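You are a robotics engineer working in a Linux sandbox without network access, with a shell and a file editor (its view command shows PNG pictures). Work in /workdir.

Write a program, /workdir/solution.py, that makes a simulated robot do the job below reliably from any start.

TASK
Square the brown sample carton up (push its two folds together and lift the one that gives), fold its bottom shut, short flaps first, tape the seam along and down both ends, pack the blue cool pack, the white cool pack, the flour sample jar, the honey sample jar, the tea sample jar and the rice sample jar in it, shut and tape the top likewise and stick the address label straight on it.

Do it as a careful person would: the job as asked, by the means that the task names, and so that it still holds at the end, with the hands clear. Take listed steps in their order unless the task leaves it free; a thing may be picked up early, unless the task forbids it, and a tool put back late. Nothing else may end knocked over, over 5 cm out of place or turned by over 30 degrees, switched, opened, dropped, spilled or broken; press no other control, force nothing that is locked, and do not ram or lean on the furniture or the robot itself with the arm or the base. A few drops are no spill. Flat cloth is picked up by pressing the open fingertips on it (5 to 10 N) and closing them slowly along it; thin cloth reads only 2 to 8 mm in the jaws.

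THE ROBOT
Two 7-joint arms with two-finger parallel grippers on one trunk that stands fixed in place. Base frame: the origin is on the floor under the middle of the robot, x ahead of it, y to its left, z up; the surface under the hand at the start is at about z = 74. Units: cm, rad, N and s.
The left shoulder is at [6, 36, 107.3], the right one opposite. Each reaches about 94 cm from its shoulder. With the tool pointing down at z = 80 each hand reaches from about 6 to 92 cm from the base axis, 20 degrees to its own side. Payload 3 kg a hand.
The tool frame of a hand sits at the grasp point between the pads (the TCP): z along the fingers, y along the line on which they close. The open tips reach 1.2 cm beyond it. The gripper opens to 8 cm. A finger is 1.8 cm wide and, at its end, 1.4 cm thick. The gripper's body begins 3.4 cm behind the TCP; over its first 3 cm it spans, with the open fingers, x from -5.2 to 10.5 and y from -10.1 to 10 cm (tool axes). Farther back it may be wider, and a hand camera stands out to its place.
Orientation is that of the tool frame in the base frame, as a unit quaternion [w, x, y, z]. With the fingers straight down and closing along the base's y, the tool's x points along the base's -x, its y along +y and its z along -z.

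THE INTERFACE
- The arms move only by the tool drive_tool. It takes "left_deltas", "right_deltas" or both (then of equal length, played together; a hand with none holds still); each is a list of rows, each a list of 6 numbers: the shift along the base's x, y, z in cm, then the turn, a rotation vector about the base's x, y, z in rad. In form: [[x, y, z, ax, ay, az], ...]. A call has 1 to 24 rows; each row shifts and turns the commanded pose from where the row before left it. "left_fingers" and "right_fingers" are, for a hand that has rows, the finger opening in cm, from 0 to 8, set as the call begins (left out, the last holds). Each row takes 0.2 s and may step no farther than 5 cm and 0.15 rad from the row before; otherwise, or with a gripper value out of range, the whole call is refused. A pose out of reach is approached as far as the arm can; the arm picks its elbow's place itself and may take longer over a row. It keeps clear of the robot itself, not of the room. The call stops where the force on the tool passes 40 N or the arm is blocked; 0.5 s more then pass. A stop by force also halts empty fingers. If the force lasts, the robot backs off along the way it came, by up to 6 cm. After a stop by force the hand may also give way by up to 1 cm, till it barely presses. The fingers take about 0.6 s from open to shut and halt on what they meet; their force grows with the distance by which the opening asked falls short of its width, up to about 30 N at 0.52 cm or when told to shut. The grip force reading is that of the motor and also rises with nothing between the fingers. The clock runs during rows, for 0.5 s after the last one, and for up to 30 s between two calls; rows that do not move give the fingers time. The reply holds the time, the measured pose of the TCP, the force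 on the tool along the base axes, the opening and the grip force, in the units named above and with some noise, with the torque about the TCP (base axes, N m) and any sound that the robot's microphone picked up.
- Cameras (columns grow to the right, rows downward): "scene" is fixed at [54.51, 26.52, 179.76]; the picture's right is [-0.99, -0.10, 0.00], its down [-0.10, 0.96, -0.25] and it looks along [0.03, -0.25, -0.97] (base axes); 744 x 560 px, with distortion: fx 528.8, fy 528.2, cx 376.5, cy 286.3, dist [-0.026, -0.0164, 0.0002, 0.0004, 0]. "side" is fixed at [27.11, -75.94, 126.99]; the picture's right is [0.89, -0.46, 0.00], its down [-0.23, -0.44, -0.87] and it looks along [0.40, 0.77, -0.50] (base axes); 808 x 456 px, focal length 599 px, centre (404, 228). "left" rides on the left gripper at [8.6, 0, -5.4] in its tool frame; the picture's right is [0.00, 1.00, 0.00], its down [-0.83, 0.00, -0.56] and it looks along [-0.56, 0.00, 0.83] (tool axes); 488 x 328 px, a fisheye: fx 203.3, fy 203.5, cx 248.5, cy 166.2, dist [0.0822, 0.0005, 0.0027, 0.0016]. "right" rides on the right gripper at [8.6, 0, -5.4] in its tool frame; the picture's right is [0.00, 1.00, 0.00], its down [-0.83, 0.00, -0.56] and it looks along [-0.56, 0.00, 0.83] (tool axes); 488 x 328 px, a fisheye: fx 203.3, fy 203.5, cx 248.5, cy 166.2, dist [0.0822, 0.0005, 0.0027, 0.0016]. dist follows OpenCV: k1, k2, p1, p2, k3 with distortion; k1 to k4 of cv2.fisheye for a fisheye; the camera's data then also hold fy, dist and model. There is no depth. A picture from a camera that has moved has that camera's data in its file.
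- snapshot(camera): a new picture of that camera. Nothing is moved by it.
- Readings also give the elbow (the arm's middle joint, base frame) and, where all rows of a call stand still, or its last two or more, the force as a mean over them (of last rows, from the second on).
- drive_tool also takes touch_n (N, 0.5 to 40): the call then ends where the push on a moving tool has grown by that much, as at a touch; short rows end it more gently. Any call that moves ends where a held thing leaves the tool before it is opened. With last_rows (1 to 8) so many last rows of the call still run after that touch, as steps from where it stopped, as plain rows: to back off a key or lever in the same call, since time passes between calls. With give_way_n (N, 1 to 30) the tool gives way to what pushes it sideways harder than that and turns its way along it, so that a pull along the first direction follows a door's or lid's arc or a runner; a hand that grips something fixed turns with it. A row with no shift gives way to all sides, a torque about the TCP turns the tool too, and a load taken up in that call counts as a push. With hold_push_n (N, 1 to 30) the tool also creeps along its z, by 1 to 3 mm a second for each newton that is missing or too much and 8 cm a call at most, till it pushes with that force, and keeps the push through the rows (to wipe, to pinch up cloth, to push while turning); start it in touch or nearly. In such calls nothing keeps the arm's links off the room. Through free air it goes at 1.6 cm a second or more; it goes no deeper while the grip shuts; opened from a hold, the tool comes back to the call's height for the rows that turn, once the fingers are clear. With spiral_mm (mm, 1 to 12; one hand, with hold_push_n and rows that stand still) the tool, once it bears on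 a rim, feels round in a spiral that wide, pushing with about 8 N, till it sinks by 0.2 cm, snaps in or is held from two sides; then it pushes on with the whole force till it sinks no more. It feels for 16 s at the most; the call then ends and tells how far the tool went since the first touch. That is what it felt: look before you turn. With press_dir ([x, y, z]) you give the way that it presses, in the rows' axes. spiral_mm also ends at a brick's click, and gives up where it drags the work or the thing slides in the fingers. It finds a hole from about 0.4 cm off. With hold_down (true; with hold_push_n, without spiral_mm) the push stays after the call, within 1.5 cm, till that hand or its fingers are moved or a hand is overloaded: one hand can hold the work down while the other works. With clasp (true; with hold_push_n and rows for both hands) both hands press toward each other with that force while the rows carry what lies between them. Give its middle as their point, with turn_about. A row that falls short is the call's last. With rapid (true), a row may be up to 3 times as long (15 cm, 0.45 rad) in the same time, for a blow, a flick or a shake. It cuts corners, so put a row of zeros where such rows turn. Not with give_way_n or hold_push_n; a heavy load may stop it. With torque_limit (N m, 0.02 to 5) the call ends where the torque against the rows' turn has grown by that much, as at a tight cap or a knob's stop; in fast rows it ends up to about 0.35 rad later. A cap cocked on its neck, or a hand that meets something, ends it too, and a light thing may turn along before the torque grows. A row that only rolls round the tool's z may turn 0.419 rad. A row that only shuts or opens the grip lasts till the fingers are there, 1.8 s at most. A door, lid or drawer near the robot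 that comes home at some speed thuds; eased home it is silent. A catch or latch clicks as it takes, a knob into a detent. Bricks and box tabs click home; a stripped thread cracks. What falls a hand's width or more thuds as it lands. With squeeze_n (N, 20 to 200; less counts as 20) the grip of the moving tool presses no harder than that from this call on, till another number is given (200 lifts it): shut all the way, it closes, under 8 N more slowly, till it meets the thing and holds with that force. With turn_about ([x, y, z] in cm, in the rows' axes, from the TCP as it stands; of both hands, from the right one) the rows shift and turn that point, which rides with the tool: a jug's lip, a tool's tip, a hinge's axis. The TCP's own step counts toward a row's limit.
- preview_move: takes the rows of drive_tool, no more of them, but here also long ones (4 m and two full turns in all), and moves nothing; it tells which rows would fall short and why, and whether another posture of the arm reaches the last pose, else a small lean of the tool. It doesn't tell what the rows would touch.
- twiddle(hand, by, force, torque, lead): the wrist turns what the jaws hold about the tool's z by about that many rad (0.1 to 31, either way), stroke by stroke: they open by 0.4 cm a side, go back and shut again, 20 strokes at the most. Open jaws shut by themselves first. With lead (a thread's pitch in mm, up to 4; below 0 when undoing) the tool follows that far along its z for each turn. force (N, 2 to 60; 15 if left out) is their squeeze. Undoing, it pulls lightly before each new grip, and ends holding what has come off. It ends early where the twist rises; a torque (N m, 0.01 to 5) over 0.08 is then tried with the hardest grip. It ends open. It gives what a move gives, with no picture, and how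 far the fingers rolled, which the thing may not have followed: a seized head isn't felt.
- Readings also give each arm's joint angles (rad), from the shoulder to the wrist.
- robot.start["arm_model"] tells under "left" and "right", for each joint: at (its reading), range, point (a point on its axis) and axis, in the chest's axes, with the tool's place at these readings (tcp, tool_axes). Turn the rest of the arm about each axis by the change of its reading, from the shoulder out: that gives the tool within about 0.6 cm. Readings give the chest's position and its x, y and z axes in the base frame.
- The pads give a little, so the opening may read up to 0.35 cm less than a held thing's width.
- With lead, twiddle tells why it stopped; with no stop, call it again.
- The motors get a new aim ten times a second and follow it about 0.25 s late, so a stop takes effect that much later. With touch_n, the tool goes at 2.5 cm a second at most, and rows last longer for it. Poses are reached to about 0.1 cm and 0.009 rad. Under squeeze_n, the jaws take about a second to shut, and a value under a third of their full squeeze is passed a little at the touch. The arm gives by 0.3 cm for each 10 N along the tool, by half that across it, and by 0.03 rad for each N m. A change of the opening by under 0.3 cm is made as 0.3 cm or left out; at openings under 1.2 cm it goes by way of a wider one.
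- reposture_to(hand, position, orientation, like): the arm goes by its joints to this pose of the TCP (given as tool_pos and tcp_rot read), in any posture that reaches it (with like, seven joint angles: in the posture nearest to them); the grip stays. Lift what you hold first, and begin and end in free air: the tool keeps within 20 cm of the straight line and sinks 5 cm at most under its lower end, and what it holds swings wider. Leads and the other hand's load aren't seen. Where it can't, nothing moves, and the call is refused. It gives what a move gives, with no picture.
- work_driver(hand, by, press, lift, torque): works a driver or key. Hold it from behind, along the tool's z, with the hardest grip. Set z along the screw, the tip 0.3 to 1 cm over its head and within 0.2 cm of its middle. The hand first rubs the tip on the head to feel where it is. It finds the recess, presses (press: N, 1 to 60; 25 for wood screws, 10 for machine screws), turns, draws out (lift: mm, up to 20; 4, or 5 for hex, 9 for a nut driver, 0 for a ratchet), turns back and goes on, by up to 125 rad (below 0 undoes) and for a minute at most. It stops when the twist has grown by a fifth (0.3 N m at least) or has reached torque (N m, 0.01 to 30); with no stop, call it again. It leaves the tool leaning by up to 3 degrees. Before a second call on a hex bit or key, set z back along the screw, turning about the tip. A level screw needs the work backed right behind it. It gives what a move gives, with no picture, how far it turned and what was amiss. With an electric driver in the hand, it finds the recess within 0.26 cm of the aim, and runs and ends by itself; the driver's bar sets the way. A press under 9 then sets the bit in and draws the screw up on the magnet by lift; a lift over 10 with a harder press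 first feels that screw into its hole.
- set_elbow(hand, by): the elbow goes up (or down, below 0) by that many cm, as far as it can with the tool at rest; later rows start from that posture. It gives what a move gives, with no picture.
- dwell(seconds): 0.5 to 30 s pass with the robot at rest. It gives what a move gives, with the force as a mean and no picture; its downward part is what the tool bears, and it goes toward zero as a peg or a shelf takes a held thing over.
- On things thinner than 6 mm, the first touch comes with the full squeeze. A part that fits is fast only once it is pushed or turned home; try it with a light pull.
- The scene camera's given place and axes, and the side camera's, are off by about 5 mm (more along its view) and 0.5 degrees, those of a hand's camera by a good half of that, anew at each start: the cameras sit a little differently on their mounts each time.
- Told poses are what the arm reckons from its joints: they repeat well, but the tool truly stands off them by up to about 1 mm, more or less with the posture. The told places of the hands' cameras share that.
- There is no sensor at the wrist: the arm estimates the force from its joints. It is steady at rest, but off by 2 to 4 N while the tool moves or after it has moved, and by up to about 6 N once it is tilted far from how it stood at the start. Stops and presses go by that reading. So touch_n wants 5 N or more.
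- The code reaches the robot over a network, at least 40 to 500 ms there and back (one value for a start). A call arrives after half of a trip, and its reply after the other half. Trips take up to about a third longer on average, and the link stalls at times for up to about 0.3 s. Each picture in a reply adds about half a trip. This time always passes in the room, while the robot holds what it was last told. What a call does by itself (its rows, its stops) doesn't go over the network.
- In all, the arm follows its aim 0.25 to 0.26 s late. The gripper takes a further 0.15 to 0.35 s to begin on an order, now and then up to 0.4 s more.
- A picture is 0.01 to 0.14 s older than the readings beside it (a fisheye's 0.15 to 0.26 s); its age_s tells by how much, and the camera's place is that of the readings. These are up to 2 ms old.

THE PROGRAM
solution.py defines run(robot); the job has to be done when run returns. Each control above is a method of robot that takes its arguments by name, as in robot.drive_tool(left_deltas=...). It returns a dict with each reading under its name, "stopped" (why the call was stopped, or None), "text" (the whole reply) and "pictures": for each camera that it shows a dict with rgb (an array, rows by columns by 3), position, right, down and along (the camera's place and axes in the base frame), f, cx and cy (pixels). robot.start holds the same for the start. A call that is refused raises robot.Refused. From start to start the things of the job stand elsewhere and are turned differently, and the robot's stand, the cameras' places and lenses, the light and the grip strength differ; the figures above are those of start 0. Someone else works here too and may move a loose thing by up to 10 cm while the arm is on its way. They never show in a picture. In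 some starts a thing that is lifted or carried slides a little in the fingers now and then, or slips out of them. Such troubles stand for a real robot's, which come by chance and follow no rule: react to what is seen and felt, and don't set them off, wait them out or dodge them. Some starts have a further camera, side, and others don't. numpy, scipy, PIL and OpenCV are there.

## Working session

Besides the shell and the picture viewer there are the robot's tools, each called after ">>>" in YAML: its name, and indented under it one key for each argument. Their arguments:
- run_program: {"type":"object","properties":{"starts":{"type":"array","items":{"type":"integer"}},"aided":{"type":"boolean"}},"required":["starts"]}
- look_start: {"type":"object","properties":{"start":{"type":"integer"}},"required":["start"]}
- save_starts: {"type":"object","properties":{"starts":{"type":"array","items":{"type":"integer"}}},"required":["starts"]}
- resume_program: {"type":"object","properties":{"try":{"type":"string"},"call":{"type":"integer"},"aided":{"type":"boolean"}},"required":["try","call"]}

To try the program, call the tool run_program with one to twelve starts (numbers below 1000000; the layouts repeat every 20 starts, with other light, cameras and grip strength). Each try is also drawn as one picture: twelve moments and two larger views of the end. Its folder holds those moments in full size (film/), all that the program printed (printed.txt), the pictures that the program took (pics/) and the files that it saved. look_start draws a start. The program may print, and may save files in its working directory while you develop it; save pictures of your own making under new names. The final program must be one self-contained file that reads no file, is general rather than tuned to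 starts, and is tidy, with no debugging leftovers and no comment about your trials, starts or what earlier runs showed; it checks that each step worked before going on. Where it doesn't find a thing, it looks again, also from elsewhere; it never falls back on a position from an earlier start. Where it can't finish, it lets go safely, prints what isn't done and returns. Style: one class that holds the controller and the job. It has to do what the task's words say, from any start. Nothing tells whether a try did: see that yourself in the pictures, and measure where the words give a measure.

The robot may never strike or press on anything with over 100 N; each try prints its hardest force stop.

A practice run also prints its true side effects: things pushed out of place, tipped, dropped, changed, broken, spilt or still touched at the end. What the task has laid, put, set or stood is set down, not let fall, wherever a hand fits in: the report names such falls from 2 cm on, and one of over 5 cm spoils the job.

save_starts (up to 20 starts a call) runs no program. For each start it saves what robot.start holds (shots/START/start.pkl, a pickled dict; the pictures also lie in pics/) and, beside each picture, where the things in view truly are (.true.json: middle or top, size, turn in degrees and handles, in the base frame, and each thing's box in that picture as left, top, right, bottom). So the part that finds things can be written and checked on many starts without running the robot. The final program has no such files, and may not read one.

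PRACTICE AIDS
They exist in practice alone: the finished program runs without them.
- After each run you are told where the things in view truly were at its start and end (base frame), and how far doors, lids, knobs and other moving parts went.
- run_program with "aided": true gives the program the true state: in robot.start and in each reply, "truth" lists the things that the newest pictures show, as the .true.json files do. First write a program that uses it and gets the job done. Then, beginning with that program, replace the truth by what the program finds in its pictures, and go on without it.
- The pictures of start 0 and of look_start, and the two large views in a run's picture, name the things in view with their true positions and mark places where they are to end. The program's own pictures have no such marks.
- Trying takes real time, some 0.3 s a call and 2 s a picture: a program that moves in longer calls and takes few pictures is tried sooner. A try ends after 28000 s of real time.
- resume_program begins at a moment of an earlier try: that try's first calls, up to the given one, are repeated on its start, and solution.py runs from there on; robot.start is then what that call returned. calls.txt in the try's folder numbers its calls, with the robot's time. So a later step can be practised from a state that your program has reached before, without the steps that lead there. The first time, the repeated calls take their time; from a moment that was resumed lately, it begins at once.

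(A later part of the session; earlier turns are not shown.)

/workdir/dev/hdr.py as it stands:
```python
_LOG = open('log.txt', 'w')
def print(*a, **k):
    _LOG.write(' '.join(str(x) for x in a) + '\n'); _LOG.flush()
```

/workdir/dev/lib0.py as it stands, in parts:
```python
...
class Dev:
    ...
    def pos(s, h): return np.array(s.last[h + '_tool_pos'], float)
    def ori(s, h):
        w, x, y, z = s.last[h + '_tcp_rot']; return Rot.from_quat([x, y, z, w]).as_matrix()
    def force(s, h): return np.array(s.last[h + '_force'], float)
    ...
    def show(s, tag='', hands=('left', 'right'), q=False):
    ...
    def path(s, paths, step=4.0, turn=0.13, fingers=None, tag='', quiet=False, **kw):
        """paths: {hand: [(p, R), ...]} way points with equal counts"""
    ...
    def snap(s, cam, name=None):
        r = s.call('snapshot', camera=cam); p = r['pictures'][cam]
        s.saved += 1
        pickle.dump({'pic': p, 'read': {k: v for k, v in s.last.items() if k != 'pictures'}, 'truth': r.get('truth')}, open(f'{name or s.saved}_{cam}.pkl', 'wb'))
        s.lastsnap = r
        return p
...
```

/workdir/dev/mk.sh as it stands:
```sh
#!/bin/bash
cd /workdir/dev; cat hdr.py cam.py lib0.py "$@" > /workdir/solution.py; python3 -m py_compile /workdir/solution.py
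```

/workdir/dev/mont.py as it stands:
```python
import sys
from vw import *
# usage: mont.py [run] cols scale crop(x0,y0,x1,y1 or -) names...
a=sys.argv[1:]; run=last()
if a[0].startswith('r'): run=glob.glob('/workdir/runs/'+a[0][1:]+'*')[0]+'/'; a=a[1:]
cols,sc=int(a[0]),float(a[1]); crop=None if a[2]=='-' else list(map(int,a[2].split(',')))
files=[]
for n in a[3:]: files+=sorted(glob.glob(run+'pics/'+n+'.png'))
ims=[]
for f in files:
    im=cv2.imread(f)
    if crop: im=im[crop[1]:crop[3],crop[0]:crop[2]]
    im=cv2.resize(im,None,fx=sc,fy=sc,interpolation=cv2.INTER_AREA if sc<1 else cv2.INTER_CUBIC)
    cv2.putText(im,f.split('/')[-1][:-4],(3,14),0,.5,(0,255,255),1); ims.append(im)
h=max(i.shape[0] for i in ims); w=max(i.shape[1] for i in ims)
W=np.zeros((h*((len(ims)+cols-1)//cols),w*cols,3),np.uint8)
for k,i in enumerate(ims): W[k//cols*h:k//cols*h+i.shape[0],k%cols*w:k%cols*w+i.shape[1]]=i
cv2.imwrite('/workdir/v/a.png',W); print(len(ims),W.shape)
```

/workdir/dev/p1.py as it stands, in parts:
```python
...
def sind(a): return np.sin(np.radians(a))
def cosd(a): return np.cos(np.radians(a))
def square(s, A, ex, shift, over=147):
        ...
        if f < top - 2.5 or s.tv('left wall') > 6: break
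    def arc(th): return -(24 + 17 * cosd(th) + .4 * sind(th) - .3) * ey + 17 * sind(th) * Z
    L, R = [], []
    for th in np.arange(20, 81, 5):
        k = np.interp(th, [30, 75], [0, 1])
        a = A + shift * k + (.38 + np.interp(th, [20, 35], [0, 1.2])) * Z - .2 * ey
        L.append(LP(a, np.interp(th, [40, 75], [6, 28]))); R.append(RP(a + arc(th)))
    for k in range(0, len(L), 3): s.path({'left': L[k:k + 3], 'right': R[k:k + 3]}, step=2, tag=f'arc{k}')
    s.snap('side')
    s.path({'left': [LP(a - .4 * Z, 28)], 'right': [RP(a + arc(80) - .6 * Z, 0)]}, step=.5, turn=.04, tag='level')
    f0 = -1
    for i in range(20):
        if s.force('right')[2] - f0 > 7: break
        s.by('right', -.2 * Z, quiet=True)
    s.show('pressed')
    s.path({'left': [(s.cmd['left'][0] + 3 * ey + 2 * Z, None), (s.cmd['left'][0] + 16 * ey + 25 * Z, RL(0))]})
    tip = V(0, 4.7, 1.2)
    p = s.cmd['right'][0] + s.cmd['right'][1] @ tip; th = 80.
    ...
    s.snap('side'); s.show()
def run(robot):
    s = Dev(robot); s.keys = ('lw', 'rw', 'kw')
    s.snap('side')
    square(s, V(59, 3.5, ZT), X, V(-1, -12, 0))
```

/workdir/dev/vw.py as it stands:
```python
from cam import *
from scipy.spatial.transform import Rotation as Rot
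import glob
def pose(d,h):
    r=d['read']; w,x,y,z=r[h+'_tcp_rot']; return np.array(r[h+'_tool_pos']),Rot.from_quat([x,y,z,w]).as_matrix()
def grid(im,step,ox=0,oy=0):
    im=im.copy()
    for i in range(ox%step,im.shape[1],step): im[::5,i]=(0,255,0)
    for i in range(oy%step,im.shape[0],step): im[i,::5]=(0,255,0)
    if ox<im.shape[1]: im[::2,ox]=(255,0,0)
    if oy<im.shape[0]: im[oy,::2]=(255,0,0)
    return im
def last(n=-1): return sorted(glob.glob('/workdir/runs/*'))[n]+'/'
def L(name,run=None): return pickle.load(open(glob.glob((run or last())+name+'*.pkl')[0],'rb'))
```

>>> run_program:
  starts: [9]
  aided: true

```text
start 9: the program ran to its end; ended at 48 s after 44 calls; force stops 0; side effects: none; picture: runs/018_start9/film.png
truly, at the start (base frame, cm): brown sample carton middle [59.0, -8.5, 74.2], turned -90.0 degrees; blue cool pack middle [45.9, 35.7, 75.2], turned -120.0 degrees; brown sample carton inside top [54.5, -8.5, 82.8], turned -90.0 degrees; white cool pack middle [57.3, 36.7, 75.2], turned -44.0 degrees; flour sample jar middle [48.5, 10.0, 76.0], turned -102.0 degrees; honey sample jar middle [44.9, 18.2, 76.0], turned 13.0 degrees; tea sample jar middle [57.0, 10.0, 76.0], turned -75.0 degrees; rice sample jar middle [44.9, 26.5, 76.0], turned 106.0 degrees; address label middle [72.0, 16.5, 81.5], turned -90.0 degrees; brown sample carton left bottom flap middle [50.0, -5.0, 74.9], turned to 0.0 degrees (shut 90.0, open 0.0); brown sample carton front bottom flap middle [49.6, -8.5, 74.2], turned to 0.0 degrees (shut 90.0, open 0.0); brown sample carton left wall middle [59.0, -5.0, 74.9], turned to 2.0 degrees (shut 90.0, open 0.0); brown sample carton back bottom flap middle [49.6, -25.5, 75.2], turned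 to 0.0 degrees (shut 90.0, open 0.0); brown sample carton left top flap middle [68.0, -5.0, 74.9], turned to 0.0 degrees (shut 90.0, open 0.0); brown sample carton back wall middle [59.0, -25.5, 75.2], turned to 178.0 degrees (shut 90.0, open 0.0); brown sample carton front top flap middle [68.4, -8.5, 74.2], turned to 0.0 degrees (shut 90.0, open 0.0)
truly, at the end (base frame, cm): brown sample carton middle [58.1, -17.2, 74.2], turned -90.0 degrees; blue cool pack middle [45.9, 35.7, 75.2], turned -120.0 degrees; brown sample carton inside top [53.6, -17.2, 82.8], turned -90.0 degrees; white cool pack middle [57.3, 36.7, 75.2], turned -44.0 degrees; flour sample jar middle [48.5, 10.0, 76.0], turned -102.0 degrees; honey sample jar middle [44.9, 18.2, 76.0], turned 13.0 degrees; tea sample jar middle [57.0, 10.0, 76.0], turned -75.0 degrees; rice sample jar middle [44.9, 26.5, 76.0], turned 106.0 degrees; address label middle [72.0, 16.5, 81.5], turned -90.0 degrees; brown sample carton back wall middle [58.1, -32.8, 81.3], turned to 156.7 degrees (shut 90.0, open 0.0); brown sample carton back bottom flap middle [48.7, -32.8, 81.3], turned to 0.0 degrees (shut 90.0, open 0.0); brown sample carton back top flap middle [67.5, -32.8, 81.3], turned to 0.0 degrees (shut 90.0, open 0.0); brown sample carton right wall middle [58.1, -37.1, 77.6], turned to 23.3 degrees (shut 90.0, open 0.0); brown sample carton right bottom flap middle [49.1, -37.1, 77.6], turned to -0.0 degrees (shut 90.0, open 0.0); brown sample carton right top flap middle [67.1, -37.1, 77.6], turned to -0.0 degrees (shut 90.0, open 0.0); brown sample carton left wall middle [58.1, -13.0, 77.9], turned to 23.3 degrees (shut 90.0, open 0.0)
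truly, parts that move: brown sample carton left bottom flap turns from 90 (shut) to 0 (open) degrees: 0 at the start, 0 to 0 on the way, 0 at the end; brown sample carton front bottom flap turns from 90 (shut) to 0 (open) degrees: 0 at the start, 0 to 0.1 on the way, 0.1 at the end; brown sample carton left wall turns from 90 (shut) to 0 (open) degrees: 2 at the start, 2 to 79.6 on the way, 23.3 at the end; brown sample carton back bottom flap turns from 90 (shut) to 0 (open) degrees: 0 at the start, 0 to 0 on the way, 0 at the end; brown sample carton left top flap turns from 90 (shut) to 0 (open) degrees: 0 at the start, 0 to 0 on the way, 0 at the end; brown sample carton back wall turns from 90 (shut) to 0 (open) degrees: 178 at the start, 100.4 to 178 on the way, 156.7 at the end; brown sample carton front top flap turns from 90 (shut) to 0 (open) degrees: 0 at the start, 0 to 0.1 on the way, 0.1 at the end; brown sample carton right wall turns from 90 (shut) to 0 (open) degrees: 2 at the start, 2 to 79.6 on the way, 23.3 at the end
```

```bash
cd /workdir/dev; ./lg 170; python3 mont.py 4 .8 150,60,650,456 '*side'
```

```text
/workdir/runs/018_start9/
[11] 12s pinched L[59.01,4.36,75.53] F[-1,5,3] w3.99 R[59.04,-33.71,76.56] F[1,-7,0] w7.99 C[59.0,-8.6,74.2]y-90t0 kw=178 lw=2 rw=2
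[12] 14s lift L[59.0,4.35,75.52] F[-1,5,2] w3.99 R[59.02,-33.56,79.59] F[1,-5,-1] w7.99 C[59.0,-8.6,75.0]y-90t4 kw=178 lw=2 rw=2
   6.8 2.0
   8.8 5.5
   9.2 12.1
[16] 18s arc0 L[58.96,4.68,76.17] F[0,7,0] w3.99 R[59.03,-31.85,85.44] F[1,-6,-1] w7.99 C[59.0,-8.3,75.7]y-90t4 kw=159 lw=21 rw=21
[17] 20s arc3 L[58.63,0.56,76.65] F[-2,3,1] w3.99 R[58.69,-32.98,89.32] F[2,-4,-1] w7.99 C[58.6,-12.6,75.5]y-90t1 kw=137 lw=43 rw=43
[18] 21s arc6 L[58.34,-3.41,76.5] F[-1,2,1] w3.99 R[58.36,-33.54,92.02] F[1,-3,-1] w7.99 C[58.4,-16.7,75.5]y-90t0 kw=121 lw=59 rw=59
[19] 22s arc9 L[57.97,-7.28,76.29] F[0,1,2] w3.99 R[57.97,-33.42,93.71] F[1,-2,0] w7.99 C[58.0,-20.7,75.5]y-90t0 kw=106 lw=74 rw=74
[20] 23s arc12 L[57.95,-7.26,76.26] F[-1,1,2] w3.99 R[57.97,-32.11,94.03] F[1,-4,-1] w7.99 C[58.0,-20.7,75.5]y-90t0 kw=101 lw=79 rw=79
[22] 24s level L[57.95,-7.28,75.86] F[0,1,3] w3.99 R[58.03,-31.85,93.0] F[1,-3,-1] w7.99 C[58.0,-20.8,74.4]y-90t1 kw=102 lw=78 rw=78
[26] 27s pressed L[57.91,-7.28,75.86] F[0,1,3] w3.99 R[58.04,-31.88,92.62] F[-3,-4,9] w7.99 C[58.0,-20.8,74.2]y-90t0 kw=100 lw=80 rw=80
[27] 29s  L[57.98,8.76,100.84] F[-1,0,3] w3.99 C[58.1,-17.2,74.2]y-90t0 kw=157 lw=23 rw=23
[28] 30s 84 fr-1 R[57.99,-30.63,92.27] F[0,-2,-1] w7.99 C[58.1,-17.2,74.2]y-90t0 kw=157 lw=23 rw=23
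[29] 31s 88 fr-1 R[58.02,-29.42,92.29] F[0,-1,0] w7.99 C[58.1,-17.2,74.2]y-90t0 kw=157 lw=23 rw=23
[30] 32s 92 fr-0 R[58.02,-28.16,92.15] F[0,-1,0] w7.99 C[58.1,-17.2,74.2]y-90t0 kw=157 lw=23 rw=23
[31] 33s 96 fr-0 R[58.02,-27.0,92.0] F[0,0,-1] w7.99 C[58.1,-17.2,74.2]y-90t0 kw=157 lw=23 rw=23
[32] 34s 100 fr-1 R[57.98,-25.83,91.76] F[1,-1,-1] w7.99 C[58.1,-17.2,74.2]y-90t0 kw=157 lw=23 rw=23
[33] 36s 104 fr-1 R[57.98,-24.67,91.43] F[1,-1,0] w7.99 C[58.1,-17.2,74.2]y-90t0 kw=157 lw=23 rw=23
[34] 38s 108 fr-0 R[58.04,-23.62,91.0] F[0,-1,0] w7.99 C[58.1,-17.2,74.2]y-90t0 kw=157 lw=23 rw=23
[35] 38s 112 fr0 R[58.1,-22.55,90.43] F[0,0,0] w7.99 C[58.1,-17.2,74.2]y-90t0 kw=157 lw=23 rw=23
[36] 40s 116 fr0 R[58.04,-21.46,89.87] F[0,0,-1] w7.99 C[58.1,-17.2,74.2]y-90t0 kw=157 lw=23
[37] 40s 130 fr-1 R[58.03,-20.61,89.0] F[1,-1,0] w7.99 C[58.1,-17.2,74.2]y-90t0 kw=157 lw=23
[38] 41s 135 fr-1 R[58.0,-19.81,88.12] F[2,-1,0] w7.99 C[58.1,-17.2,74.2]y-90t0 kw=157 lw=23
[39] 42s 139 fr-1 R[58.04,-19.15,87.12] F[2,-1,0] w7.99 C[58.1,-17.2,74.2]y-90t0 kw=157 lw=23
[40] 43s 144 fr-1 R[57.97,-18.56,86.08] F[2,-2,-1] w7.99 C[58.1,-17.2,74.2]y-90t0 kw=157 lw=23
[41] 44s 147 fr-2 R[58.02,-18.21,85.38] F[1,-2,-1] w7.99 C[58.1,-17.2,74.2]y-90t0 kw=157 lw=23
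[43] 48s released R[57.98,-31.03,99.89] F[-1,-1,1] w7.99 C[58.1,-17.2,74.2]y-90t0 kw=157 lw=23 rw=23
[44] 48s  L[58.0,8.75,100.86] F[0,0,2] w3.99 R[57.98,-31.03,99.89] F[-1,-1,1] w7.99 C[58.1,-17.2,74.2]y-90t0 kw=157 lw=23 rw=23
5 (634, 1600, 3)
```

```bash
cd /workdir/dev; python3 - <<'E'
t=open('p1.py').read()
a=t.index("    s.snap('side')\n    s.path({'left': [LP(a - .4"); b=t.index("def run(")
t=t[:a]+'''    th = 82.; p = a + arc(th) - 1.0 * Z
    s.path({'left': [LP(a - .4 * Z, 28)], 'right': [RP(p)]}, step=.5, tag='level')
    for i in range(20):
        if s.force('right')[2] > 12: break
        p = p - .2 * Z; s.path({'right': [RP(p)]}, quiet=True)
    s.show('pressed'); z0 = p[2] + .35 - 17 * sind(th)
    s.path({'left': [(s.cmd['left'][0] + 1 * ey, None)]}, step=.25); s.show()
    s.path({'left': [(s.cmd['left'][0] + 3 * ey + 1 * Z, None), (s.cmd['left'][0] + 16 * ey + 25 * Z, RL(0))]})
    while th < over - 1:
        n = min(th + 4, over)
        rad = -cosd(th) * ey + sind(th) * Z
        fr = s.force('right') @ rad
        p = p + 17 * ((cosd(th) - cosd(n)) * ey + (sind(n) - sind(th)) * Z) + np.clip((fr - np.interp(th, [95, 125], [13, 6])) / 60, -.15, .3) * rad
        th = n
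        s.path({'right': [RP(p)] * 2}, tag=f'{th:.0f} fr{fr:.0f}')
        if th > 115: th = 180 - np.degrees(np.arcsin(min(1, ((s.pos('right') + s.ori('right') @ cr)[2] - z0 + .35 * cosd(th)) / 17)))
    s.snap('side')
    back = [RP(p + 17 * ((cosd(th) - cosd(n)) * ey + (sind(n) - sind(th)) * Z) + .6 * Z) for n in np.linspace(th, 100, 7)]
    s.path({'right': back + [(back[-1][0] + 6 * Z - 3 * ey, None)]}, step=2, tag='released')
    s.snap('side'); s.show()
'''+t[b:]
open('p1.py','w').write(t)
E
./mk.sh p1.py
```

```text
(no output)
```

>>> run_program:
  starts: [9]
  aided: true

```text
start 9: the program did not end by itself; ended at 19552 s after 25668 calls; force stops 205, the hardest at 64 N; side effects: out carton back top is still touched; picture: runs/019_start9/film.png
truly, at the start (base frame, cm): brown sample carton middle [59.0, -8.5, 74.2], turned -90.0 degrees; blue cool pack middle [45.9, 35.7, 75.2], turned -120.0 degrees; brown sample carton inside top [54.5, -8.5, 82.8], turned -90.0 degrees; white cool pack middle [57.3, 36.7, 75.2], turned -44.0 degrees; flour sample jar middle [48.5, 10.0, 76.0], turned -102.0 degrees; honey sample jar middle [44.9, 18.2, 76.0], turned 13.0 degrees; tea sample jar middle [57.0, 10.0, 76.0], turned -75.0 degrees; rice sample jar middle [44.9, 26.5, 76.0], turned 106.0 degrees; address label middle [72.0, 16.5, 81.5], turned -90.0 degrees; brown sample carton left bottom flap middle [50.0, -5.0, 74.9], turned to 0.0 degrees (shut 90.0, open 0.0); brown sample carton front bottom flap middle [49.6, -8.5, 74.2], turned to 0.0 degrees (shut 90.0, open 0.0); brown sample carton left wall middle [59.0, -5.0, 74.9], turned to 2.0 degrees (shut 90.0, open 0.0); brown sample carton back bottom flap middle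 [49.6, -25.5, 75.2], turned to 0.0 degrees (shut 90.0, open 0.0); brown sample carton left top flap middle [68.0, -5.0, 74.9], turned to 0.0 degrees (shut 90.0, open 0.0); brown sample carton back wall middle [59.0, -25.5, 75.2], turned to 178.0 degrees (shut 90.0, open 0.0); brown sample carton front top flap middle [68.4, -8.5, 74.2], turned to 0.0 degrees (shut 90.0, open 0.0)
truly, at the end (base frame, cm): brown sample carton middle [77.9, -9.6, 74.7], turned -25.0 degrees; blue cool pack middle [45.9, 35.7, 75.2], turned -120.0 degrees; brown sample carton inside top [76.4, -12.8, 83.8], turned -25.0 degrees; white cool pack middle [57.3, 36.7, 75.2], turned -44.0 degrees; flour sample jar middle [48.5, 10.0, 76.0], turned -102.0 degrees; honey sample jar middle [44.9, 18.2, 76.0], turned 13.0 degrees; tea sample jar middle [57.1, 12.0, 76.0], turned -76.0 degrees; rice sample jar middle [44.9, 26.5, 76.0], turned 106.0 degrees; address label middle [72.0, 17.6, 81.5], turned -91.0 degrees; brown sample carton back top flap middle [71.5, 5.1, 86.4], turned to -4.4 degrees (shut 90.0, open 0.0); brown sample carton right top flap middle [87.6, -3.6, 80.2], turned to -2.4 degrees (shut 90.0, open 0.0); label feeder middle [74.6, 17.6, 77.7], turned -91.0 degrees; brown sample carton front top flap middle [81.9, -1.1, 74.2], turned to 5.8 degrees (shut 90.0, open 0.0); brown sample carton left top flap middle [65.9, 6.6, 80.2], turned to 8.0 degrees (shut 90.0, open 0.0); brown sample carton back wall middle [67.5, -3.4, 87.0], turned to 45.0 degrees (shut 90.0, open 0.0); brown sample carton right wall middle [83.7, -11.6, 81.0], turned to 135.0 degrees (shut 90.0, open 0.0)
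truly, parts that move: brown sample carton left bottom flap turns from 90 (shut) to 0 (open) degrees: 0 at the start, 0 to 0 on the way, 0 at the end; brown sample carton front bottom flap turns from 90 (shut) to 0 (open) degrees: 0 at the start, 0 to 0 on the way, 0 at the end; brown sample carton left wall turns from 90 (shut) to 0 (open) degrees: 2 at the start, 2 to 135.1 on the way, 135 at the end; brown sample carton back bottom flap turns from 90 (shut) to 0 (open) degrees: 0 at the start, 0 to 0 on the way, 0 at the end; brown sample carton left top flap turns from 90 (shut) to 0 (open) degrees: 0 at the start, 0 to 28.4 on the way, 8 at the end; brown sample carton back wall turns from 90 (shut) to 0 (open) degrees: 178 at the start, 45 to 178 on the way, 45 at the end; brown sample carton front top flap turns from 90 (shut) to 0 (open) degrees: 0 at the start, 0 to 8.9 on the way, 5.8 at the end; brown sample carton right wall turns from 90 (shut) to 0 (open) degrees: 2 at the start, 2 to 135.1 on the way, 135 at the end
```

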